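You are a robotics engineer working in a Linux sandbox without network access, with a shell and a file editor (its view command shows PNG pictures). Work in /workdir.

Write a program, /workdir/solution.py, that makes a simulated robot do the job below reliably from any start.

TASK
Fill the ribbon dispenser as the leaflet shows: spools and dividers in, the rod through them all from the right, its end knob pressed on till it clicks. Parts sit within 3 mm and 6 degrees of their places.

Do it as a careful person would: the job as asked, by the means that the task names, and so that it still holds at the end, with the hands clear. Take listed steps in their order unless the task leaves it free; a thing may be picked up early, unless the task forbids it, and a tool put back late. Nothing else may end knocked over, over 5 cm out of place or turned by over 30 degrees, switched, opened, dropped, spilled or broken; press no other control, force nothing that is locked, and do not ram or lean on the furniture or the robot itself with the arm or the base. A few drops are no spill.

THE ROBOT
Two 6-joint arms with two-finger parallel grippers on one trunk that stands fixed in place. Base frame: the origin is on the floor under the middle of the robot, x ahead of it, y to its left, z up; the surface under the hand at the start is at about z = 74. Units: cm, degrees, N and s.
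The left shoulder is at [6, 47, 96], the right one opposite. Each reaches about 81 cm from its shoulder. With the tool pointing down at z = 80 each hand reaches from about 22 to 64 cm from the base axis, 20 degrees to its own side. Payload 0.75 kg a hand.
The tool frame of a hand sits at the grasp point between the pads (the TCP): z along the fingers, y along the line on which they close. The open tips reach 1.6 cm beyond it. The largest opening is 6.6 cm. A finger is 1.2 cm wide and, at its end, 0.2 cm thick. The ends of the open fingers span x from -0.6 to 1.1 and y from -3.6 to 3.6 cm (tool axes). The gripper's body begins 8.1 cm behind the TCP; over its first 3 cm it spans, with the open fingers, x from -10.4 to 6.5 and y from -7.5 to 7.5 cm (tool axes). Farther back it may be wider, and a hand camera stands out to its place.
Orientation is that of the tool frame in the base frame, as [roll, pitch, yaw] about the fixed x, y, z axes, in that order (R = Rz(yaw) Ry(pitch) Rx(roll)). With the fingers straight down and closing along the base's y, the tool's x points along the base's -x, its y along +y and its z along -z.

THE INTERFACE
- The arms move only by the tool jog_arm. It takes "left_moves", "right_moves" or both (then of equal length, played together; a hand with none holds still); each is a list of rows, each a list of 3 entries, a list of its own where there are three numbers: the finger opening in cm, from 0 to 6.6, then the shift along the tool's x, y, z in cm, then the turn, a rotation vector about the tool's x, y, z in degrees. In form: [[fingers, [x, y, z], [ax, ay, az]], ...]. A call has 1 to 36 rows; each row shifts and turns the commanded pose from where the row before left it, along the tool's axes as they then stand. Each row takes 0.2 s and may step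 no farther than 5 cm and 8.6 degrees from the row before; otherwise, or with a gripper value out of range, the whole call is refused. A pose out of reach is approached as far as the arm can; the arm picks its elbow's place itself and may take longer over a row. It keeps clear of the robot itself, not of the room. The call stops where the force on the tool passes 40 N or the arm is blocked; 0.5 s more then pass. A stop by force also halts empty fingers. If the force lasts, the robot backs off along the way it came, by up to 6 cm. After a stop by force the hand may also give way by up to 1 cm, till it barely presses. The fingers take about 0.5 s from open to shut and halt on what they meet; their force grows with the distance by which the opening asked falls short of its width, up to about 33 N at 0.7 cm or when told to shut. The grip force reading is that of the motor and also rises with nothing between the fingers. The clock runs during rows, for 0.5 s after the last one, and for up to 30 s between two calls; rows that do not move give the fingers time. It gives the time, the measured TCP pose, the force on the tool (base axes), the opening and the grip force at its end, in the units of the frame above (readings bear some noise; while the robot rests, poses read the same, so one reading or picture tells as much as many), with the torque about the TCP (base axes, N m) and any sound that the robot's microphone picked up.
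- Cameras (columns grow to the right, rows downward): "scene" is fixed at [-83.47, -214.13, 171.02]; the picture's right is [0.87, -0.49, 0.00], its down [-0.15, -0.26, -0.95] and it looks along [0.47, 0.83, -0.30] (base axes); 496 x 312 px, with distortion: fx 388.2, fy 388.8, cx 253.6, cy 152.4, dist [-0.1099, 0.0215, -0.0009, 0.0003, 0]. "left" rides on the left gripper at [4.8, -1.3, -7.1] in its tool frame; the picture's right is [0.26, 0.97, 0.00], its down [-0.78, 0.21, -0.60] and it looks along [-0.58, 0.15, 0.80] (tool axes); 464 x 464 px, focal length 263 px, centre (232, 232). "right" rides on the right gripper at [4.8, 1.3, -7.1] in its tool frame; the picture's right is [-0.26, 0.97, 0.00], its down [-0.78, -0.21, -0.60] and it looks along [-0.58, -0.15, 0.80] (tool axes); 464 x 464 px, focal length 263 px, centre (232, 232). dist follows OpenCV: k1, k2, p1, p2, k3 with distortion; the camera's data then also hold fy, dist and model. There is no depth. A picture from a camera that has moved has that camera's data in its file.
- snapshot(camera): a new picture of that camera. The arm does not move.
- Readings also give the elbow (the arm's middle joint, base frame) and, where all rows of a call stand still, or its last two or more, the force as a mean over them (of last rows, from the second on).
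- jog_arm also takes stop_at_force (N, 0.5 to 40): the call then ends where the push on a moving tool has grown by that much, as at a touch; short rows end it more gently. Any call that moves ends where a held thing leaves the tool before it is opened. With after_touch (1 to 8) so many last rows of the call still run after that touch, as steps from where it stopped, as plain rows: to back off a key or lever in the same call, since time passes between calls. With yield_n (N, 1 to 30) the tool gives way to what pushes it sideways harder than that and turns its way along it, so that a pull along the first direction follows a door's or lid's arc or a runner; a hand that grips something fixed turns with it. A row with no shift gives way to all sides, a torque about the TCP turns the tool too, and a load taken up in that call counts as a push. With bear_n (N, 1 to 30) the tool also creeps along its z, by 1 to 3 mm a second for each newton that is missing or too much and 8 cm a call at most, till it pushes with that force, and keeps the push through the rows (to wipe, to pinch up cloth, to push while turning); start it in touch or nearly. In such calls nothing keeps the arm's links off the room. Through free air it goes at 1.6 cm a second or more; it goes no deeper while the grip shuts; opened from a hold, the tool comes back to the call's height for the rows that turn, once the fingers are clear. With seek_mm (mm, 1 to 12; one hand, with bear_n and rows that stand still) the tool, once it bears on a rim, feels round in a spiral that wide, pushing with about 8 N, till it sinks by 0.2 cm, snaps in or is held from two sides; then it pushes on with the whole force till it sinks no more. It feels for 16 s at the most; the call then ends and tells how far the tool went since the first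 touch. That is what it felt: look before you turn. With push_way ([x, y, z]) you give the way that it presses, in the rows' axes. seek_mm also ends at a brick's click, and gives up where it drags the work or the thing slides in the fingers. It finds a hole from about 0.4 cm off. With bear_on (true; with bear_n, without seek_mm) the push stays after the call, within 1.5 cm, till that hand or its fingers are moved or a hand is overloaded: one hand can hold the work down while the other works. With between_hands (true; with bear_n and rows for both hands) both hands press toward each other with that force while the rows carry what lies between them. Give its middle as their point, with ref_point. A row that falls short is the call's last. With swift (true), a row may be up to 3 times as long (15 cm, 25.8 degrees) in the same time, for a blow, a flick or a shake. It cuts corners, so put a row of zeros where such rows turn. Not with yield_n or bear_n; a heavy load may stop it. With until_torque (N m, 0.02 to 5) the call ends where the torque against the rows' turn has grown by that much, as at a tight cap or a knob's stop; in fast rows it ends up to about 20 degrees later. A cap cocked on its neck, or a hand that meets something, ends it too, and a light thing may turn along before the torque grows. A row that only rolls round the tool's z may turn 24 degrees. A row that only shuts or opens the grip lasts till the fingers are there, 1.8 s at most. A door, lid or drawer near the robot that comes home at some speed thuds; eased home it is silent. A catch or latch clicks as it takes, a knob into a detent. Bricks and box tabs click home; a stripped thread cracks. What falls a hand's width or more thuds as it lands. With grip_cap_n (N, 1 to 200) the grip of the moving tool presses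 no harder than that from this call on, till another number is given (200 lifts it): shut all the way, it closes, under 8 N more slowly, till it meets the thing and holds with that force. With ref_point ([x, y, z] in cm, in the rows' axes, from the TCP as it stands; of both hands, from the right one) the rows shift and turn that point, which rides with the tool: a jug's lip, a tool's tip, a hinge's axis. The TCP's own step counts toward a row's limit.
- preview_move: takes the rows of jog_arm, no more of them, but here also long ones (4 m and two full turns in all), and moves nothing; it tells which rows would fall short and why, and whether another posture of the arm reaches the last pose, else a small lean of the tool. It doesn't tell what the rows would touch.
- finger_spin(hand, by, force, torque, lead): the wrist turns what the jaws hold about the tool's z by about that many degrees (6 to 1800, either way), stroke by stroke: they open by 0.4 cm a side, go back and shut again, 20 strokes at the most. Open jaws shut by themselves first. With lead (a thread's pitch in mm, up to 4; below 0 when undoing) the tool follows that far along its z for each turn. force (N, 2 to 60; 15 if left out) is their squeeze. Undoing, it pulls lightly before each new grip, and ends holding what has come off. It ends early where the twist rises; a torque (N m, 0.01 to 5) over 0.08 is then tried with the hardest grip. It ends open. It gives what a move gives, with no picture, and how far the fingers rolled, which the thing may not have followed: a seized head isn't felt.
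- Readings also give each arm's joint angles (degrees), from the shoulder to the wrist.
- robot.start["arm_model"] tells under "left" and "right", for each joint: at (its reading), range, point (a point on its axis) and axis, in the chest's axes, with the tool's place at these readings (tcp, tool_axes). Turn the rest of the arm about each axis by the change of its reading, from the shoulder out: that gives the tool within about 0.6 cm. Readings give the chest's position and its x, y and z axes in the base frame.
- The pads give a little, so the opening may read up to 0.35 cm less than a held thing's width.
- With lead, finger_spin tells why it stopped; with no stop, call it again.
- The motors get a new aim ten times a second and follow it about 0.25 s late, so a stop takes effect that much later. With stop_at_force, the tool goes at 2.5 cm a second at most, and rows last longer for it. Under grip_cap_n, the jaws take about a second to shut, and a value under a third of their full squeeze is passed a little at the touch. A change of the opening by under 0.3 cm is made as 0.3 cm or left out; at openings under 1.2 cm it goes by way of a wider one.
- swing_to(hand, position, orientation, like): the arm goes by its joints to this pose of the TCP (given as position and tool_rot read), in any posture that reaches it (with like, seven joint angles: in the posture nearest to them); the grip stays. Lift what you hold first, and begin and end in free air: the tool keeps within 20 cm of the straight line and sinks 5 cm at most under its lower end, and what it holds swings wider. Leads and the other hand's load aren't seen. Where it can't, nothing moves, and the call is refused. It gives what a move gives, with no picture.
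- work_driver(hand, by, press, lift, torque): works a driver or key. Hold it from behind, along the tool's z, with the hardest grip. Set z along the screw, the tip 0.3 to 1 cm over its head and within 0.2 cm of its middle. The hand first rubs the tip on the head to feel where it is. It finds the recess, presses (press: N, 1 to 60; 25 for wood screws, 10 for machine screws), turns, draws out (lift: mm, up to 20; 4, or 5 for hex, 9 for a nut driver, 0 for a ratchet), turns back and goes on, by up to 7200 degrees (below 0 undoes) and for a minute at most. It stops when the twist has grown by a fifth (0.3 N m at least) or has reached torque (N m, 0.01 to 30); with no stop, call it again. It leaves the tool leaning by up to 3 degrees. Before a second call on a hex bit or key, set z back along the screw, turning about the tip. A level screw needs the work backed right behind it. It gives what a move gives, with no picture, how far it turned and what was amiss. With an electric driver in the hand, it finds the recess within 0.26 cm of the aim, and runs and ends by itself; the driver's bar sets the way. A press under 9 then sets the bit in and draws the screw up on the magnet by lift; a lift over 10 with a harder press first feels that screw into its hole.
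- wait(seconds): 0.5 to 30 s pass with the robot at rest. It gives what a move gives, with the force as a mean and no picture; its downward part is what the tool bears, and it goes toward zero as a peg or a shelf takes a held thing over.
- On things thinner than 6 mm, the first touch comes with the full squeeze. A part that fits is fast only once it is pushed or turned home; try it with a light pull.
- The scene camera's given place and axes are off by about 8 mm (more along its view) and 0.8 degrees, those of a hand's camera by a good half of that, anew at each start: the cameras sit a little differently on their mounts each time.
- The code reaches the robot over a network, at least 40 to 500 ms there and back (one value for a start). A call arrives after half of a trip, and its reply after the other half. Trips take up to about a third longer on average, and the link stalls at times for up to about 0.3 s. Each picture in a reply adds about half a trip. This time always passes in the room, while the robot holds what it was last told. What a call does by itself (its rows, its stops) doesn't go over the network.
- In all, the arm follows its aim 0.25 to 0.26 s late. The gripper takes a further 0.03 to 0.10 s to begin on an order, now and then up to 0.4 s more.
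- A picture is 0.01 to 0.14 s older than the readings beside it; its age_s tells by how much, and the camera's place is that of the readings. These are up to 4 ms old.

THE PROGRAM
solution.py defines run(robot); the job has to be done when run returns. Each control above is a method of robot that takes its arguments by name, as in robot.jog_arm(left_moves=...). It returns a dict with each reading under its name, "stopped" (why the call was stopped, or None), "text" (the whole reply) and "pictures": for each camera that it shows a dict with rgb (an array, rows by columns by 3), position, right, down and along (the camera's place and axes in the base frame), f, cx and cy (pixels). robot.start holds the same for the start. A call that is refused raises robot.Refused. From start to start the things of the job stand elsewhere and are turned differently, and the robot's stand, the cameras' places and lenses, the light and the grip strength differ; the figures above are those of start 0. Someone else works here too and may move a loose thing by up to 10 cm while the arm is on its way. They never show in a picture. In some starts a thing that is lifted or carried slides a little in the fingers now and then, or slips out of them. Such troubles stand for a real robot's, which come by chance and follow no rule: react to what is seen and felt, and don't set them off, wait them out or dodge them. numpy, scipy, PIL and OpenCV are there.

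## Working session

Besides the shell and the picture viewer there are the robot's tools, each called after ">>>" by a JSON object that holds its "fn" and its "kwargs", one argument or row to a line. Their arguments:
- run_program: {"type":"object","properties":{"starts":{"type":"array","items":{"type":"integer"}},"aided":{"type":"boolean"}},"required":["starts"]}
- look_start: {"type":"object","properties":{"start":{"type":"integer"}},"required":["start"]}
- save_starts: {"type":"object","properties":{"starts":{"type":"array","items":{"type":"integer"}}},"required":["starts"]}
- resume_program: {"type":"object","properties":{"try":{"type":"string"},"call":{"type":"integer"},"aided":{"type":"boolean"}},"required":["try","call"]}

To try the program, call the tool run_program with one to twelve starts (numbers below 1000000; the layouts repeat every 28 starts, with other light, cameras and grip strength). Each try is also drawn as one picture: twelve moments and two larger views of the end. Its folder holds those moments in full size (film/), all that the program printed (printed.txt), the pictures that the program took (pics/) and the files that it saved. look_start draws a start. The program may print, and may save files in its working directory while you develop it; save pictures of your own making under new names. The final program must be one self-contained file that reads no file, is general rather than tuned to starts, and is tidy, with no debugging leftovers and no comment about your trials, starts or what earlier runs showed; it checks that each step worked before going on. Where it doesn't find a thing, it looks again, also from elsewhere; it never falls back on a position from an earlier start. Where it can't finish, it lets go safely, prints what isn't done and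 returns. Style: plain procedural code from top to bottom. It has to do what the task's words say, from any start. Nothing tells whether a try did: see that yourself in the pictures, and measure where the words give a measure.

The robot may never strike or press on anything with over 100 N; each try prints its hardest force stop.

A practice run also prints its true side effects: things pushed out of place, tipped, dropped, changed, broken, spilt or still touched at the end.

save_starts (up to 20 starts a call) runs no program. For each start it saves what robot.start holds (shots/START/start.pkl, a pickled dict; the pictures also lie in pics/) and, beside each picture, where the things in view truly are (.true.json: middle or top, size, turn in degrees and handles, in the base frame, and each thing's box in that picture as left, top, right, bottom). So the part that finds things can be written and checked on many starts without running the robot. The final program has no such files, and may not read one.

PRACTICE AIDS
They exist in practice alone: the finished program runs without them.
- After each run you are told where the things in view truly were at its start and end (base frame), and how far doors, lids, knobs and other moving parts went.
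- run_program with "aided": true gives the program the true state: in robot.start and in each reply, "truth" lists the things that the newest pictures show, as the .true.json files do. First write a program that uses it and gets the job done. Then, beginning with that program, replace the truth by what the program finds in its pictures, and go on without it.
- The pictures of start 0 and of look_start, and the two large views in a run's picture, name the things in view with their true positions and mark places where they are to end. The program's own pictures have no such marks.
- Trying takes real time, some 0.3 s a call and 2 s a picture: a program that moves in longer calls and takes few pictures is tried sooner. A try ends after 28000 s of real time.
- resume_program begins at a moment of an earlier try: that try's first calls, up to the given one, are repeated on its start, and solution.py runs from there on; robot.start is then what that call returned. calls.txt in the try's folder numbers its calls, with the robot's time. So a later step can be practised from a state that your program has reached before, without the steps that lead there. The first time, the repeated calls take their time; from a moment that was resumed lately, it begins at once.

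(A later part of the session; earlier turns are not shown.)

View /workdir/v/m0.png

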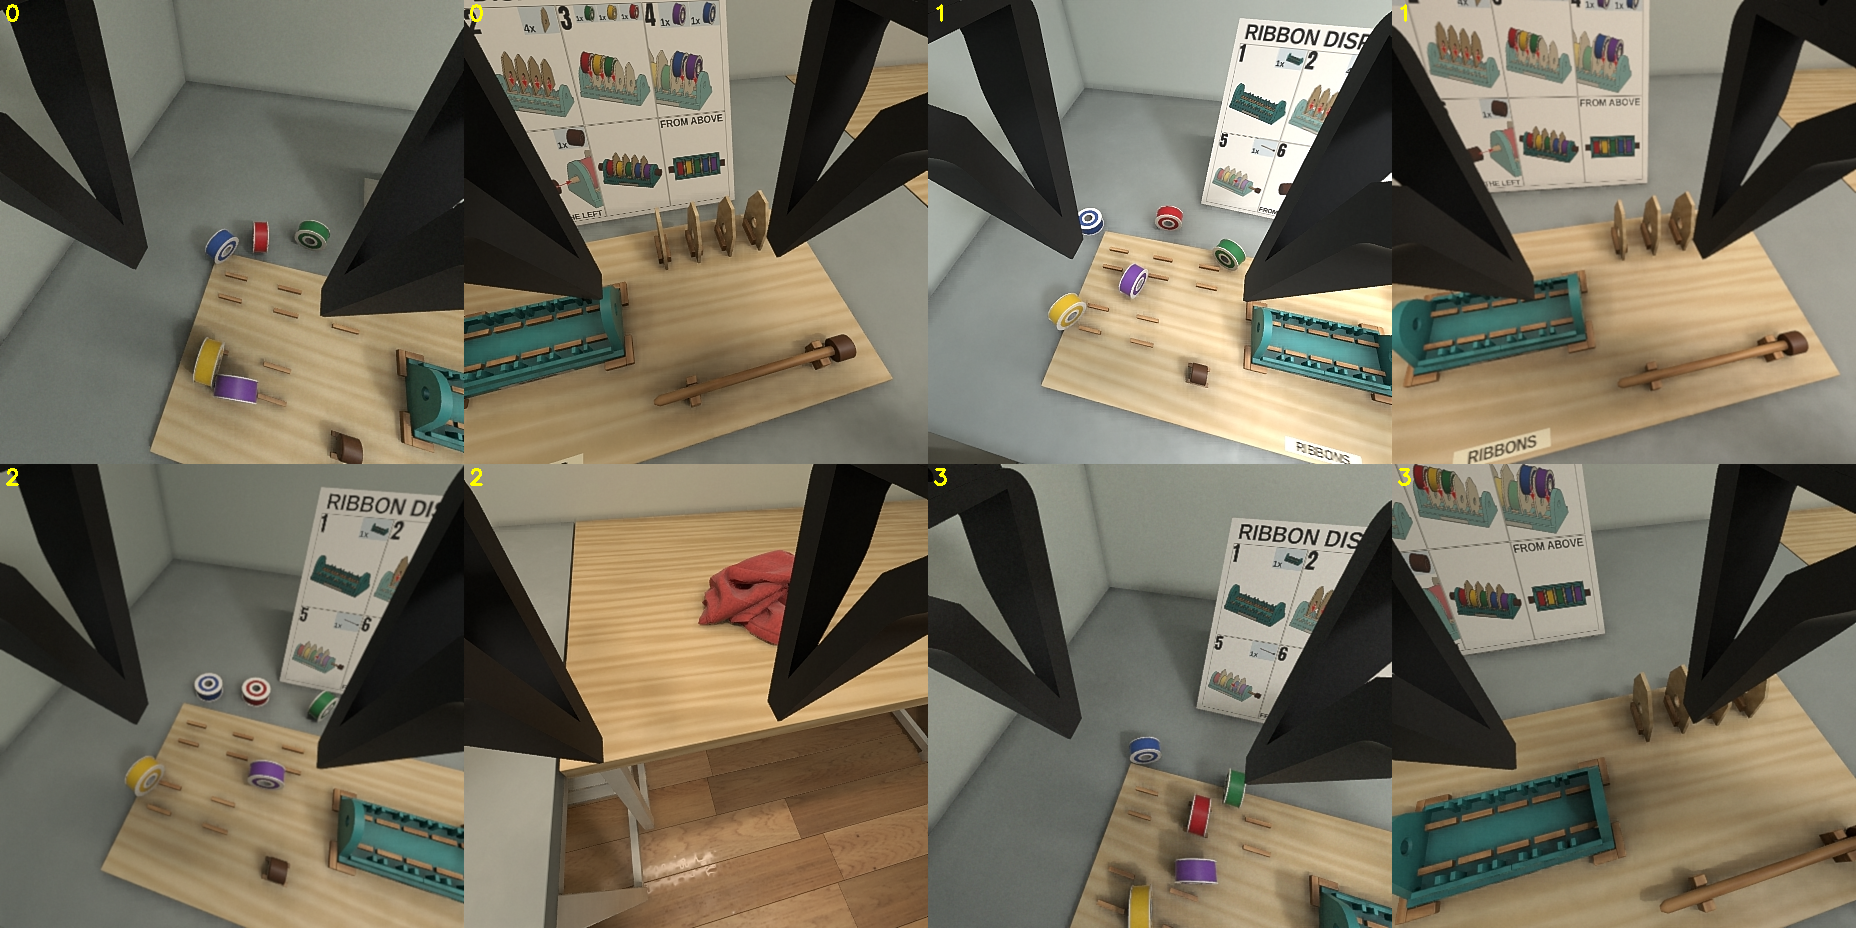

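```bash
cd /workdir && python3 -c "
import json,pickle
for s in range(28):
    t=json.load(open(f'shots/{s}/pics/000_scene.true.json'))['things']
    d=pickle.load(open(f'shots/{s}/start.pkl','rb'))
    print('==',s,d['left_position'],d['right_position'])
    line=''
    nd=0
    for x in t:
        n=x['name']
        if 'size' not in x: print('    ',x); continue
        if n=='spool divider':
            nd+=1
            if nd>1: continue
        line+=' | %s %s y%d t%d'%(n.split()[0] if 'satin' in n else n.split()[-1],' '.join(map(str,x['centre'])),x['yaw'],x['tilt'])
    print(line, nd)
"
```

```text
== 0 [39.47, 37.75, 104.78] [34.58, -6.44, 99.07]
 | red 57.9 38.8 76.5 y104 t8 | yellow 38.7 40.8 77.6 y-90 t0 | green 60.3 30.9 76.5 y167 t8 | blue 54.2 44.0 77.4 y61 t2 | purple 36.8 37.1 77.4 y7 t35 | divider 50.5 -6.2 78.8 y-90 t0 | rod 32.6 -12.8 76.9 y-180 t90 | knob 34.7 24.3 76.3 y-87 t90 | holder 41.7 8.8 78.1 y-90 t0 | board 41.7 8.8 75.5 y-90 t0 | leaflet 68.1 1.1 87.3 y-90 t0 4
== 1 [34.65, 23.51, 108.03] [34.53, -6.78, 99.41]
 | red 58.7 28.4 76.5 y4 t8 | yellow 38.4 39.3 77.4 y-119 t5 | green 52.9 17.1 77.4 y149 t3 | blue 56.0 43.4 75.1 y139 t90 | purple 45.1 31.1 77.4 y-107 t159 | divider 50.5 -11.2 78.8 y-90 t0 | rod 32.6 -17.8 76.9 y-180 t90 | knob 34.7 19.3 76.3 y-90 t90 | holder 41.7 3.8 78.1 y-90 t0 | board 41.7 3.8 75.5 y-90 t0 | leaflet 73.5 1.5 87.3 y-94 t0 4
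== 2 [41.04, 30.02, 106.09] [37.29, -64.87, 95.46]
     {'name': 'red t-shirt', 'centre': [69.9, -86.9, 76.6], 'corners': [[58.8, -83.4, 74.5], [63.7, -94.8, 77.1], [79.8, -96.0, 74.7], [73.3, -75.9, 74.8]], 'top_z': 81.3, 'own_corners': [[71.7, -87.7, 74.1], [68.3, -81.8, 74.1], [66.1, -78.2, 74.5], [76.5, -94.2, 74.1]], 'lies_open': 0.24, 'neck': [69.9, -75.4, 74.1]}
 | red 65.4 33.0 75.1 y-35 t90 | yellow 45.2 43.9 77.4 y69 t5 | green 64.6 21.3 76.5 y57 t7 | blue 64.1 41.5 75.1 y-175 t90 | purple 49.9 27.9 77.4 y-174 t5 | divider 55.5 -6.2 78.8 y-90 t0 | rod 37.6 -12.8 76.9 y-180 t90 | knob 39.7 24.3 76.3 y-90 t90 | holder 46.7 8.8 78.1 y-90 t0 | board 46.7 8.8 75.5 y-90 t0 4
== 3 [39.17, 35.65, 107.49] [35.06, -0.23, 96.3]
 | red 44.2 32.8 77.6 y-90 t0 | yellow 32.6 37.0 77.4 y-72 t8 | green 49.0 28.8 77.4 y-91 t5 | blue 51.6 42.8 76.5 y24 t5 | purple 37.9 32.0 77.4 y-166 t0 | divider 45.5 -6.2 78.8 y-90 t0 | rod 27.6 -12.8 76.9 y-180 t90 | knob 29.7 24.3 76.3 y-90 t90 | holder 36.7 8.8 78.1 y-90 t0 | board 36.7 8.8 75.5 y-90 t0 | leaflet 72.4 15.6 87.3 y-91 t0 4
== 4 [37.73, 31.06, 106.7] [34.63, -6.22, 99.69]
 | red 71.0 27.0 76.5 y74 t7 | yellow 38.7 40.8 77.6 y-90 t0 | green 53.3 17.7 77.4 y72 t7 | blue 49.3 35.7 77.4 y-91 t1 | purple 43.6 30.3 77.4 y-161 t5 | divider 50.5 -6.2 78.8 y-90 t0 | rod 32.6 -12.8 76.9 y-180 t90 | knob 34.7 24.3 76.3 y-90 t90 | holder 41.7 8.8 78.1 y-90 t0 | board 41.7 8.8 75.5 y-90 t0 4
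== 5 [35.59, 21.85, 102.06] [33.35, -11.53, 101.94]
 | red 55.3 29.3 77.3 y103 t65 | yellow 37.1 32.9 77.4 y100 t5 | green 62.3 10.4 76.5 y91 t152 | blue 59.1 32.4 75.1 y-67 t90 | purple 42.9 25.7 77.4 y121 t0 | divider 50.5 -11.2 78.8 y-90 t0 | rod 32.6 -17.8 76.9 y-180 t90 | knob 34.7 19.3 76.3 y-72 t90 | holder 41.7 3.8 78.1 y-90 t0 | board 41.7 3.8 75.5 y-90 t0 4
== 6 [39.08, 31.18, 101.59] [34.92, -3.63, 96.39]
 | red 55.2 32.9 76.5 y139 t8 | yellow 33.7 40.8 77.6 y-90 t0 | green 48.1 18.4 77.4 y82 t5 | blue 48.4 38.2 77.4 y131 t5 | purple 37.8 27.7 77.4 y-117 t0 | divider 45.5 -6.2 78.8 y-90 t0 | rod 27.6 -12.8 76.9 y-180 t90 | knob 29.7 24.3 76.3 y-90 t90 | holder 36.7 8.8 78.1 y-90 t0 | board 36.7 8.8 75.5 y-90 t0 | leaflet 65.4 3.8 87.3 y-91 t0 4
== 7 [29.75, 19.29, 109.33] [34.15, -8.56, 101.46]
 | red 52.9 25.2 77.4 y-114 t6 | yellow 37.0 39.2 77.4 y-55 t5 | green 51.3 16.0 77.4 y94 t2 | blue 50.0 43.9 75.1 y49 t90 | purple 36.4 30.8 77.4 y113 t3 | divider 50.5 -11.2 78.8 y-90 t0 | rod 32.6 -17.8 76.9 y-180 t90 | knob 34.7 19.3 76.3 y-102 t90 | holder 41.7 3.8 78.1 y-90 t0 | board 41.7 3.8 75.5 y-90 t0 4
== 8 [33.94, 24.42, 107.61] [34.2, -8.41, 103.13]
 | red 49.9 24.3 77.4 y136 t8 | yellow 38.7 35.8 77.6 y-90 t0 | green 50.8 10.5 77.4 y-8 t5 | blue 60.4 30.5 76.5 y10 t8 | purple 43.5 27.3 77.4 y171 t3 | divider 50.5 -11.2 78.8 y-90 t0 | rod 32.6 -17.8 76.9 y-180 t90 | knob 34.7 19.3 76.3 y-90 t90 | holder 41.7 3.8 78.1 y-90 t0 | board 41.7 3.8 75.5 y-90 t0 4
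== 9 [45.23, 36.1, 101.49] [28.75, -0.87, 103.42]
 | red 44.2 32.8 77.6 y-90 t0 | yellow 33.7 40.8 77.6 y-90 t0 | green 53.2 28.1 75.1 y58 t90 | blue 52.1 38.1 76.5 y158 t8 | purple 37.9 29.7 77.4 y180 t2 | divider 45.5 -6.2 78.8 y-90 t0 | rod 27.6 -12.8 76.9 y-180 t90 | knob 29.7 24.3 76.3 y-90 t90 | holder 36.7 8.8 78.1 y-90 t0 | board 36.7 8.8 75.5 y-90 t0 4
== 10 [33.18, 33.91, 103.8] [28.74, -0.92, 103.16]
 | red 44.2 32.8 77.6 y-90 t0 | yellow 33.7 40.8 77.6 y-90 t0 | green 49.1 27.0 77.4 y142 t5 | blue 53.6 33.3 75.1 y-65 t90 | purple 33.7 32.8 77.6 y-90 t0 | divider 45.5 -6.2 78.8 y-90 t0 | rod 27.6 -12.8 76.9 y-180 t90 | knob 29.7 24.3 76.3 y-90 t90 | holder 36.7 8.8 78.1 y-90 t0 | board 36.7 8.8 75.5 y-90 t0 | leaflet 67.2 22.2 87.3 y-100 t0 4
== 11 [29.29, 19.94, 109.56] [33.48, -11.02, 101.99]
 | red 57.5 31.6 77.4 y123 t2 | yellow 42.9 39.5 77.4 y71 t5 | green 55.1 15.2 77.4 y80 t8 | blue 75.7 38.7 76.5 y-87 t31 | purple 49.1 26.0 77.4 y-90 t56 | divider 55.5 -11.2 78.8 y-90 t0 | rod 37.6 -17.8 76.9 y-180 t90 | knob 39.7 19.3 76.3 y-57 t90 | holder 46.7 3.8 78.1 y-90 t0 | board 46.7 3.8 75.5 y-90 t0 4
== 12 [33.67, 24.95, 109.41] [34.13, -8.64, 96.42]
 | red 57.1 29.4 76.5 y-118 t8 | yellow 38.7 40.8 77.6 y-90 t0 | green 58.1 16.6 76.5 y-76 t8 | blue 58.4 35.7 75.1 y43 t90 | purple 41.8 29.0 77.4 y-118 t0 | divider 50.5 -6.2 78.8 y-90 t0 | rod 32.6 -12.8 76.9 y-180 t90 | knob 34.7 24.3 76.3 y-90 t90 | holder 41.7 8.8 78.1 y-90 t0 | board 41.7 8.8 75.5 y-90 t0 | leaflet 75.7 0.3 87.3 y-87 t0 4
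== 13 [34.72, 23.36, 108.92] [34.73, -5.32, 98.71]
 | red 64.7 24.1 76.5 y94 t164 | yellow 38.8 32.2 77.4 y161 t25 | green 54.1 9.7 77.4 y-150 t145 | blue 42.4 31.4 77.4 y104 t175 | purple 44.3 27.3 77.4 y29 t8 | divider 50.5 -11.2 78.8 y-90 t0 | rod 32.6 -17.8 76.9 y-180 t90 | knob 34.7 19.3 76.3 y-133 t90 | holder 41.7 3.8 78.1 y-90 t0 | board 41.7 3.8 75.5 y-90 t0 | leaflet 75.7 3.0 87.3 y-84 t0 4
== 14 [36.24, 20.87, 102.66] [32.99, -12.54, 98.78]
 | red 56.2 24.6 76.5 y177 t8 | yellow 38.7 37.4 77.4 y-172 t9 | green 52.4 12.5 77.4 y154 t1 | blue 51.9 32.3 77.4 y-72 t2 | purple 40.2 22.7 77.4 y-13 t2 | divider 50.5 -11.2 78.8 y-90 t0 | rod 32.6 -17.8 76.9 y-180 t90 | knob 34.7 19.3 76.3 y-90 t90 | holder 41.7 3.8 78.1 y-90 t0 | board 41.7 3.8 75.5 y-90 t0 | leaflet 74.1 -5.1 87.3 y-101 t0 4
== 15 [31.46, 16.31, 108.52] [27.58, -8.61, 105.88]
 | red 49.4 24.8 77.4 y148 t5 | yellow 33.7 35.8 77.6 y-90 t0 | green 52.3 14.7 76.5 y174 t8 | blue 53.0 39.7 76.5 y-28 t8 | purple 37.8 22.3 77.4 y53 t2 | divider 45.5 -11.2 78.8 y-90 t0 | rod 27.6 -17.8 76.9 y-180 t90 | knob 29.7 19.3 76.3 y-90 t90 | holder 36.7 3.8 78.1 y-90 t0 | board 36.7 3.8 75.5 y-90 t0 4
== 16 [32.12, 36.2, 108.38] [35.02, -1.38, 96.29]
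 | red 49.2 37.8 77.6 y-90 t0 | yellow 38.7 45.8 77.6 y-90 t0 | green 58.4 28.7 76.5 y21 t8 | blue 59.5 44.4 76.5 y-3 t8 | purple 40.1 31.2 77.4 y-92 t3 | divider 50.5 -1.2 78.8 y-90 t0 | rod 32.6 -7.8 76.9 y-180 t90 | knob 34.7 29.3 76.3 y-90 t90 | holder 41.7 13.8 78.1 y-90 t0 | board 41.7 13.8 75.5 y-90 t0 4
== 17 [46.58, 36.84, 102.38] [34.12, -8.89, 101.22]
 | red 59.5 33.1 76.5 y-71 t8 | yellow 38.7 35.8 77.6 y-90 t0 | green 58.5 21.1 76.5 y-80 t8 | blue 53.5 38.2 77.4 y34 t2 | purple 43.9 26.3 77.4 y116 t3 | divider 50.5 -11.2 78.8 y-90 t0 | rod 32.6 -17.8 76.9 y-180 t90 | knob 34.7 19.3 76.3 y-90 t90 | holder 41.7 3.8 78.1 y-90 t0 | board 41.7 3.8 75.5 y-90 t0 | leaflet 71.5 -4.4 87.3 y-83 t0 4
== 18 [41.81, 24.55, 100.45] [33.99, -9.17, 102.2]
 | red 58.3 25.1 77.4 y-23 t8 | yellow 44.8 31.5 77.4 y-85 t8 | blue 64.3 32.3 76.5 y-64 t8 | purple 43.7 27.8 77.6 y-90 t0 | divider 55.5 -11.2 78.8 y-90 t0 | rod 37.6 -17.8 76.9 y-180 t90 | knob 39.7 19.3 76.3 y-90 t90 | holder 46.7 3.8 78.1 y-90 t0 | board 46.7 3.8 75.5 y-90 t0 | leaflet 76.8 3.1 87.3 y-96 t0 4
== 19 [40.91, 35.94, 108.61] [35.08, 0.11, 96.32]
 | red 44.2 37.8 77.6 y-90 t0 | yellow 33.7 45.8 77.6 y-90 t0 | green 64.1 31.2 76.5 y91 t68 | blue 53.1 44.4 76.5 y101 t8 | purple 37.6 32.6 77.4 y147 t2 | divider 45.5 -1.2 78.8 y-90 t0 | rod 27.6 -7.8 76.9 y-180 t90 | knob 29.7 29.3 76.3 y-90 t90 | holder 36.7 13.8 78.1 y-90 t0 | board 36.7 13.8 75.5 y-90 t0 | leaflet 72.8 4.0 87.3 y-101 t0 4
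== 20 [34.87, 23.1, 103.75] [34.27, -8.11, 98.48]
 | red 47.8 26.4 77.4 y-30 t8 | yellow 33.7 35.8 77.6 y-90 t0 | green 53.1 17.8 76.5 y84 t8 | blue 48.5 33.0 77.4 y-125 t4 | purple 37.0 23.3 77.4 y-55 t3 | divider 45.5 -11.2 78.8 y-90 t0 | rod 27.6 -17.8 76.9 y-180 t90 | knob 29.7 19.3 76.3 y-90 t90 | holder 36.7 3.8 78.1 y-90 t0 | board 36.7 3.8 75.5 y-90 t0 | leaflet 72.2 -1.9 87.3 y-96 t0 4
== 21 [42.36, 32.64, 102.99] [27.88, -7.49, 108.2]
 | red 58.9 29.9 77.4 y-101 t8 | yellow 43.7 35.8 77.6 y-90 t0 | green 57.8 17.4 77.4 y-13 t8 | blue 55.8 44.4 75.1 y-113 t90 | purple 42.1 24.6 77.4 y-80 t3 | divider 55.5 -11.2 78.8 y-90 t0 | rod 37.6 -17.8 76.9 y-180 t90 | knob 39.7 19.3 76.3 y-90 t90 | holder 46.7 3.8 78.1 y-90 t0 | board 46.7 3.8 75.5 y-90 t0 4
== 22 [33.29, 25.39, 107.74] [28.68, -1.78, 103.28]
 | red 44.2 32.8 77.6 y-90 t0 | yellow 31.4 37.0 77.4 y-109 t2 | green 52.3 29.5 76.5 y-25 t8 | blue 53.5 38.4 76.5 y23 t8 | purple 33.7 32.8 77.6 y-90 t0 | divider 45.5 -6.2 78.8 y-90 t0 | rod 27.6 -12.8 76.9 y-180 t90 | knob 29.7 24.3 76.3 y-90 t90 | holder 36.7 8.8 78.1 y-90 t0 | board 36.7 8.8 75.5 y-90 t0 4
== 23 [36.8, 19.79, 101.07] [27.81, -7.58, 106.04]
 | red 52.7 30.2 77.4 y-114 t1 | yellow 38.7 35.8 77.6 y-90 t0 | green 70.4 19.3 76.5 y99 t35 | blue 56.1 43.0 75.1 y99 t90 | purple 38.7 27.8 77.6 y-90 t0 | divider 50.5 -11.2 78.8 y-90 t0 | rod 32.6 -17.8 76.9 y-180 t90 | knob 34.7 19.3 76.3 y-90 t90 | holder 41.7 3.8 78.1 y-90 t0 | board 41.7 3.8 75.5 y-90 t0 4
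== 24 [36.62, 20.15, 100.05] [39.89, -11.79, 96.47]
 | red 58.2 29.1 76.5 y57 t8 | yellow 35.8 43.8 75.1 y-56 t90 | green 48.1 16.5 77.4 y96 t2 | blue 50.6 39.4 77.4 y27 t3 | purple 38.1 31.8 77.4 y84 t2 | divider 50.5 -11.2 78.8 y-90 t0 | rod 32.6 -17.8 76.9 y-180 t90 | knob 34.7 19.3 76.3 y-90 t90 | holder 41.7 3.8 78.1 y-90 t0 | board 41.7 3.8 75.5 y-90 t0 | leaflet 77.1 -1.3 87.3 y-89 t0 4
== 25 [38.85, 39.32, 99.28] [35.02, -2.25, 96.31]
 | red 65.1 30.5 76.5 y-103 t33 | yellow 32.3 55.4 75.1 y-81 t90 | green 44.2 29.8 77.6 y-90 t0 | blue 47.6 47.9 77.4 y5 t6 | purple 37.1 31.7 77.4 y151 t6 | divider 45.5 -1.2 78.8 y-90 t0 | rod 27.6 -7.8 76.9 y-180 t90 | holder 36.7 13.8 78.1 y-90 t0 | board 36.7 13.8 75.5 y-90 t0 | leaflet 65.6 6.6 87.3 y-92 t0 4
== 26 [35.1, 22.71, 101.91] [34.64, -6.11, 96.43]
 | red 54.4 31.0 75.1 y70 t90 | yellow 33.7 35.8 77.6 y-90 t0 | green 47.3 15.5 77.4 y43 t5 | blue 53.6 36.0 75.1 y-46 t90 | purple 40.0 25.1 77.4 y120 t6 | divider 45.5 -11.2 78.8 y-90 t0 | rod 27.6 -17.8 76.9 y-180 t90 | knob 29.7 19.3 76.3 y-90 t90 | holder 36.7 3.8 78.1 y-90 t0 | board 36.7 3.8 75.5 y-90 t0 | leaflet 71.3 14.9 87.3 y-90 t0 4
== 27 [35.82, 21.57, 102.13] [28.51, -4.05, 104.65]
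 | red 54.4 22.4 77.4 y76 t7 | yellow 34.8 44.5 75.1 y50 t90 | green 53.7 16.8 77.4 y-137 t1 | blue 51.7 39.6 77.4 y100 t5 | purple 39.2 31.8 77.4 y-130 t5 | divider 50.5 -11.2 78.8 y-90 t0 | rod 32.6 -17.8 76.9 y-180 t90 | knob 34.7 19.3 76.3 y-90 t90 | holder 41.7 3.8 78.1 y-90 t0 | board 41.7 3.8 75.5 y-90 t0 | leaflet 71.4 5.0 87.3 y-86 t0 4
```

View /workdir/v/m1.png

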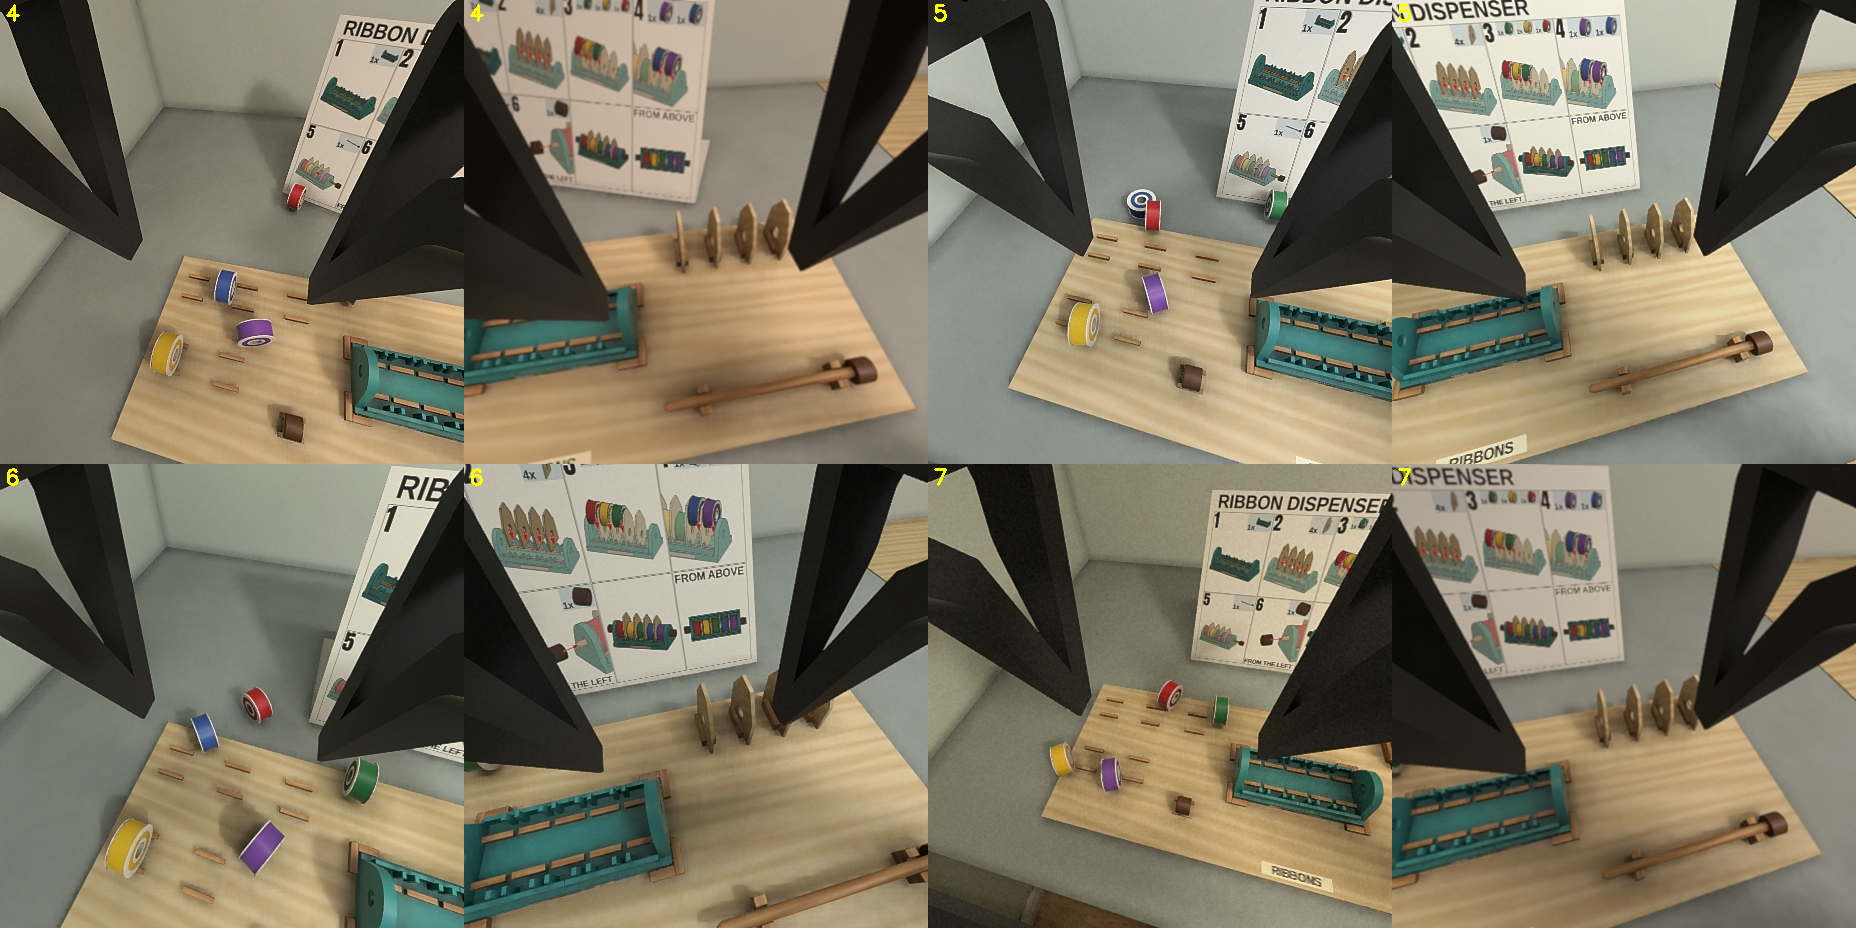

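```bash
cd /workdir && cat > solution.py <<'EOF'
import numpy as np, os, pickle, sys
from scipy.spatial.transform import Rotation as Rot

def pose(r,h):
    return np.array(r[h+'_position'],float), Rot.from_euler('xyz',r[h+'_tool_rot'],degrees=True).as_matrix()

def rows_to(p0,R0,p1,R1,g,step=3.0,turn=7.0):
    rv=Rot.from_matrix(R0.T@R1).as_rotvec(degrees=True)
    n=max(1,int(np.ceil(max(np.linalg.norm(p1-p0)/step,np.linalg.norm(rv)/turn))))
    rows=[];R=R0
    for i in range(n):
        rows.append([g,list(R.T@(p1-p0)/n),list(rv/n)])
        R=R@Rot.from_rotvec(rv/n,degrees=True).as_matrix()
    return rows

DOWN=np.diag([-1.,1,-1])
def ori(yaw=0,pitch=0,roll=0):
    return Rot.from_euler('xyz',[roll,pitch,yaw],degrees=True).as_matrix()@DOWN

def run(robot):
    print(os.getcwd(), os.listdir('.'), sys.version, [a for a in dir(robot) if not a.startswith('__')])
    r=robot.start
    print(r.keys())
    print(r.get('truth'))
    cmd={h:pose(r,h) for h in ('left','right')}
    def go(h,p,R,g=6.6):
        p=np.array(p,float)
        r=robot.jog_arm(**{h+'_moves':rows_to(*cmd[h],p,R,g)})
        cmd[h]=(p,R)
        q,Q=pose(r,h)
        print(h,'cmd',p,'err',(q-p).round(2),Rot.from_matrix(Q@R.T).as_rotvec(degrees=True).round(1),r['stopped'],list(r['pictures']),r['time'],r[h+'_force'])
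        return r
    r=go('right',[45,0,95],ori(0,-45))
    print(r['text'])
    s=robot.snapshot(camera='right'); print(s['text'], s.keys())
    go('right',[50,5,90],ori(0,-35)); robot.snapshot(camera='right')
    go('right',[50,-8,92],ori(0,-35)); robot.snapshot(camera='right')
    go('right',[42,8.8,90],ori(0,0)); robot.snapshot(camera='right')
    go('right',[42,8.8,86],ori(0,25)); robot.snapshot(camera='right')
    go('right',[40,0,86],ori(0,0)); robot.snapshot(camera='right')
    go('right',[40,-5,85],ori(60,0)); robot.snapshot(camera='right')
    go('right',[44,-15,88],ori(0,0)); robot.snapshot(camera='right')
    go('right',[46,-22,86],ori(70,0)); robot.snapshot(camera='right')
    go('right',[30,-18,84],ori(0,0)); robot.snapshot(camera='right')
    go('right',[30,-18,95],ori(0,0)); 
    go('left',[34,27,84],ori(0,0)); robot.snapshot(camera='left')
    go('left',[34,27,84],ori(-60,0)); robot.snapshot(camera='left')
    go('left',[41,22,86],ori(-70,0)); robot.snapshot(camera='left')
    go('left',[38,40,86],ori(0,0)); robot.snapshot(camera='left')
    go('left',[38,40,90],ori(0,0),0); robot.snapshot(camera='left')
EOF
```

```text
(no output)
```

>>> {"fn": "run_program", "kwargs": {
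  "starts": [0],
  "aided": true
}}

```text
start 0: the program ran to its end; ended at 33 s after 31 calls; force stops 0; side effects: none; picture: runs/004_start0/film.png
truly, at the start (base frame, cm): red satin spool middle [57.9, 38.8, 76.5], turned 104.0 degrees; yellow satin spool middle [38.7, 40.8, 77.6], turned -90.0 degrees; green satin spool middle [60.3, 30.9, 76.5], turned 167.0 degrees; blue satin spool middle [54.2, 44.0, 77.4], turned 61.0 degrees; purple satin spool middle [36.8, 37.1, 77.4], turned 7.0 degrees; spool divider middle [50.5, -6.2, 78.8], turned -90.0 degrees; spool divider middle [50.5, -10.7, 78.8], turned -90.0 degrees; spool divider middle [50.5, -15.2, 78.8], turned -90.0 degrees; spool divider middle [50.5, -19.7, 78.8], turned -90.0 degrees; spool rod middle [32.6, -12.8, 76.9], turned -180.0 degrees; end knob middle [34.7, 24.3, 76.3], turned -87.0 degrees; ribbon holder middle [41.7, 8.8, 78.1], turned -90.0 degrees; ribbon dispenser board middle [41.7, 8.8, 75.5], turned -90.0 degrees; leaflet middle [68.1, 1.1, 87.3], turned -90.0 degrees
truly, at the end (base frame, cm): yellow satin spool middle [38.7, 40.8, 77.6], turned -90.0 degrees; purple satin spool middle [36.8, 37.1, 77.4], turned 7.0 degrees; spool divider middle [50.5, -6.2, 78.8], turned -90.0 degrees; spool divider middle [50.5, -10.7, 78.8], turned -90.0 degrees; spool divider middle [50.5, -15.2, 78.8], turned -90.0 degrees; spool divider middle [50.5, -19.7, 78.8], turned -90.0 degrees; spool rod middle [32.6, -12.8, 76.9], turned -180.0 degrees; end knob middle [34.7, 24.3, 76.3], turned -87.0 degrees; ribbon holder middle [41.7, 8.8, 78.1], turned -90.0 degrees; ribbon dispenser board middle [41.7, 8.8, 75.5], turned -90.0 degrees
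 77.1]}, {'name': 'leaflet', 'centre': [68.1, 1.1, 87.3], 'size': [42.0, 19.3, 26.5], 'yaw': -90.0, 'tilt': 0, 'foot_top_z': [74.0, 100.5]}]
right cmd [45.  0. 95.] err [-0.02 -0.48  0.03] [-0.1  0.6 -0.6] None [] 2.0 [-2.5, -6.9, -1.0]
time: 2.0
left_position: [39.49, 37.78, 104.77]
left_tool_rot: [179.6, -1.1, 180.0]
left_force: [0.0, -0.2, 0.4]
left_moment: [-0.03, 0.05, -0.04]
left_gripper_width: 6.61
left_gripper_force: 0.1
left_joint angles: [15.4, -1.5, 0.0, 94.1, 0.0, 88.5, 15.3]
left_elbow: [10.99, 45.61, 126.1]
right_position: [44.98, -0.48, 95.03]
right_tool_rot: [-179.8, 44.4, 179.5]
right_force: [-2.5, -6.9, -1.0]
right_moment: [-0.06, 0.01, 0.0]
right_gripper_width: 6.61
right_gripper_force: 0.1
right_joint angles: [61.8, 39.4, 0.0, 62.4, -44.4, 62.7, 78.1]
right_elbow: [17.19, -26.2, 115.41]
right joints allow a turn about the tool's z of: [90.0, -250.0]
chest position: [0.0, 0.02, 96.0]
chest axes: [[1.0, 0.0, 0.0], [0.0, 1.0, 0.0], [0.0, 0.0, 1.0]]
taken dict_keys(['stopped', 'text', 'taken', 'truth', 'pictures'])
right cmd [50.  5. 90.] err [-1.16 -1.13  1.19] [-0.  -2.2  0. ] None [] 3.4 [-3.8, -5.7, -0.3]
right cmd [50. -8. 92.] err [-1.32 -1.03  0.31] [-0.3 -1.6  0.2] None [] 5.2 [4.9, 5.9, -0.9]
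right cmd [42.   8.8 90. ] err [ 1.68 -7.26  1.71] [  0.1 -14.3  -0.6] None [] 7.1 [-2.0, -3.3, -0.6]
right cmd [42.   8.8 86. ] err [ 1.39 -7.18  5.68] [  0.  -38.4  -0.2] None [] 8.0 [-3.8, -4.2, -0.4]
right cmd [40.  0. 86.] err [ 2.08 -7.19  3.42] [ -0.3 -37.7  -0.5] None [] 9.5 [3.5, 5.0, -0.1]
right cmd [40. -5. 85.] err [ 2.36 -6.85  3.79] [  0.1 -38.2  -0.1] None [] 12.0 [2.7, 4.2, -1.7]
right cmd [ 44. -15.  88.] err [-0.38 -6.82  5.83] [  0.3 -38.3   0.1] None [] 14.5 [3.4, 4.3, -0.3]
right cmd [ 46. -22.  86.] err [ 0.58 -6.9   7.53] [  0.8 -38.   -0.2] None [] 17.5 [2.9, 2.9, -1.1]
right cmd [ 30. -18.  84.] err [ 5.62 -6.85 -1.09] [  1.3 -39.   -0.6] None [] 20.5 [1.4, -0.1, 1.5]
right cmd [ 30. -18.  95.] err [-1.35 -7.11 -4.18] [  0.7 -39.   -0.4] None [] 22.0 [1.7, 2.5, -1.8]
left cmd [34. 27. 84.] err [0.5  0.11 0.43] [-0.2 -0.5  0.3] None [] 24.4 [0.9, 1.0, 1.2]
left cmd [34. 27. 84.] err [0.34 0.15 0.27] [ 0.2 -0.5  0.7] None [] 26.9 [-0.3, 0.3, 0.1]
left cmd [41. 22. 86.] err [0.03 0.54 0.  ] [0.7 0.1 0.6] None [] 28.1 [-2.8, 2.7, 0.8]
left cmd [38. 40. 86.] err [ 0.29 -0.32 -0.01] [ 0.   0.3 -0.7] None [] 31.0 [3.2, -0.9, -0.6]
left cmd [38. 40. 90.] err [-0.16 -0.16 -0.47] [ 0.3  1.  -0.5] None [] 32.6 [-0.3, -0.5, -3.4]
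```

```bash
cd /workdir && ls -R runs/004_start0 | head -80; head -c 1200 runs/004_start0/printed.txt; cat runs/004_start0/calls.txt | cut -c1-200 | head -20
```

```text
runs/004_start0:
calls.txt
film
film.png
pics
printed.txt
solution.py

runs/004_start0/film:
00_0s.png
01_5s.png
02_5s.png
03_12s.png
04_12s.png
05_17s.png
06_17s.png
07_24s.png
08_24s.png
09_31s.png
10_31s.png
11_33s.png

runs/004_start0/pics:
000_left.json
000_left.png
000_right.json
000_right.png
000_scene.json
000_scene.png
002_right.json
002_right.png
004_right.json
004_right.png
007_right.json
007_right.png
009_right.json
009_right.png
011_right.json
011_right.png
013_right.json
013_right.png
016_right.json
016_right.png
018_right.json
018_right.png
021_right.json
021_right.png
023_right.json
023_right.png
027_left.json
027_left.png
029_left.json
029_left.png
031_left.json
031_left.png
034_left.json
034_left.png
036_left.json
036_left.png
/workdir/runs/004_start0 ['.link', 'solution.py', 'printed.txt', 'pics'] 3.13.15 (main, Aug  5 2026, 12:25:43) [GCC 15.3.0] ['Refused', '_answer', '_n', 'start']
dict_keys(['stopped', 'text', 'time', 'left_position', 'left_tool_rot', 'left_force', 'left_moment', 'left_gripper_width', 'left_gripper_force', 'left_joint angles', 'left_elbow', 'right_position', 'right_tool_rot', 'right_force', 'right_moment', 'right_gripper_width', 'right_gripper_force', 'right_joint angles', 'right_elbow', 'chest position', 'chest axes', 'truth', 'pictures', 'arm_model'])
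[{'name': 'red satin spool', 'centre': [57.9, 38.8, 76.5], 'size': [2.2, 5.0, 5.0], 'yaw': 104.0, 'tilt': 8, 'foot_top_z': [73.7, 79.3]}, {'name': 'yellow satin spool', 'centre': [38.7, 40.8, 77.6], 'size': [2.2, 5.0, 5.0], 'yaw': -90.0, 'tilt': 0, 'foot_top_z': [75.1, 80.1]}, {'name': 'green satin spool', 'centre': [60.3, 30.9, 76.5], 'size': [2.2, 5.0, 5.0], 'yaw': 167.0, 'tilt': 8, 'foot_top_z': [73.7, 79.3]}, {'name': 'blue satin spool', 'centre': [54.2, 44.0, 77.4], 'size': [2.2, 5.0, 5.0], 'yaw': 61.0, 'tilt': 2, 'foot_top_z': [74.8, 80.0]}, {'name': 'purple satin spool', 'centre': [36.8, 37.1, 77.4], 'size': [2.2, 5.0, 5.0], '1 2.0 s jog_arm
2 2.0 s snapshot
3 3.4 s jog_arm
4 3.5 s snapshot
5 5.2 s jog_arm
6 5.3 s snapshot
7 7.1 s jog_arm
8 7.2 s snapshot
9 8.0 s jog_arm
10 8.0 s snapshot
11 9.5 s jog_arm
12 9.6 s snapshot
13 12.0 s jog_arm
14 12.1 s snapshot
15 14.5 s jog_arm
16 14.6 s snapshot
17 17.5 s jog_arm
18 17.5 s snapshot
19 20.5 s jog_arm
20 20.6 s snapshot
```

View /workdir/runs/004_start0/film.png

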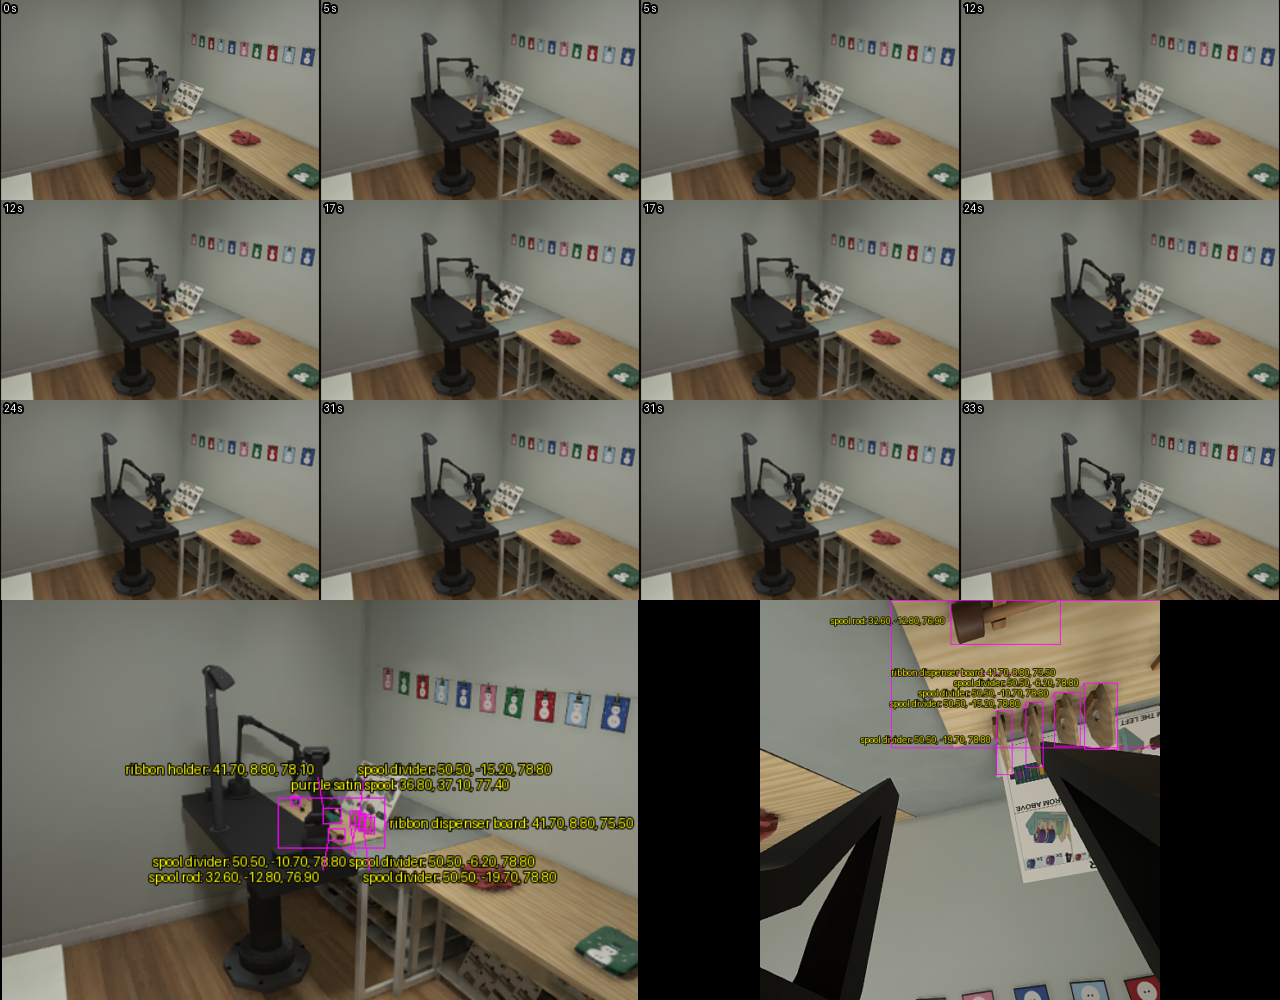

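```bash
cd /workdir && cat > mont.py <<'EOF'
import cv2,numpy as np,sys,os
# usage: mont.py out cols scale files...
out,cols,sc=sys.argv[1],int(sys.argv[2]),float(sys.argv[3])
ims=[]
for f in sys.argv[4:]:
    im=cv2.imread(f)
    if 'scene' not in f and 'film' not in f and 'noflip' not in f: im=im[::-1,::-1].copy()
    im=cv2.resize(im,None,fx=sc,fy=sc,interpolation=cv2.INTER_CUBIC if sc>=1 else cv2.INTER_AREA)
    cv2.putText(im,os.path.basename(f)[:-4],(5,18),0,0.55,(0,255,255),1)
    ims.append(im)
H=max(i.shape[0] for i in ims);W=max(i.shape[1] for i in ims)
ims=[cv2.copyMakeBorder(i,0,H-i.shape[0],0,W-i.shape[1],0) for i in ims]
while len(ims)%cols: ims.append(np.zeros_like(ims[0]))
cv2.imwrite(out,np.vstack([np.hstack(ims[i:i+cols]) for i in range(0,len(ims),cols)]))
EOF
P=runs/004_start0/pics; python3 mont.py v/a.png 2 2 $P/002_right.png $P/004_right.png; python3 mont.py v/b.png 3 1.3 $P/027_left.png $P/029_left.png $P/031_left.png $P/034_left.png $P/036_left.png $P/009_right.png
```

```text
(no output)
```

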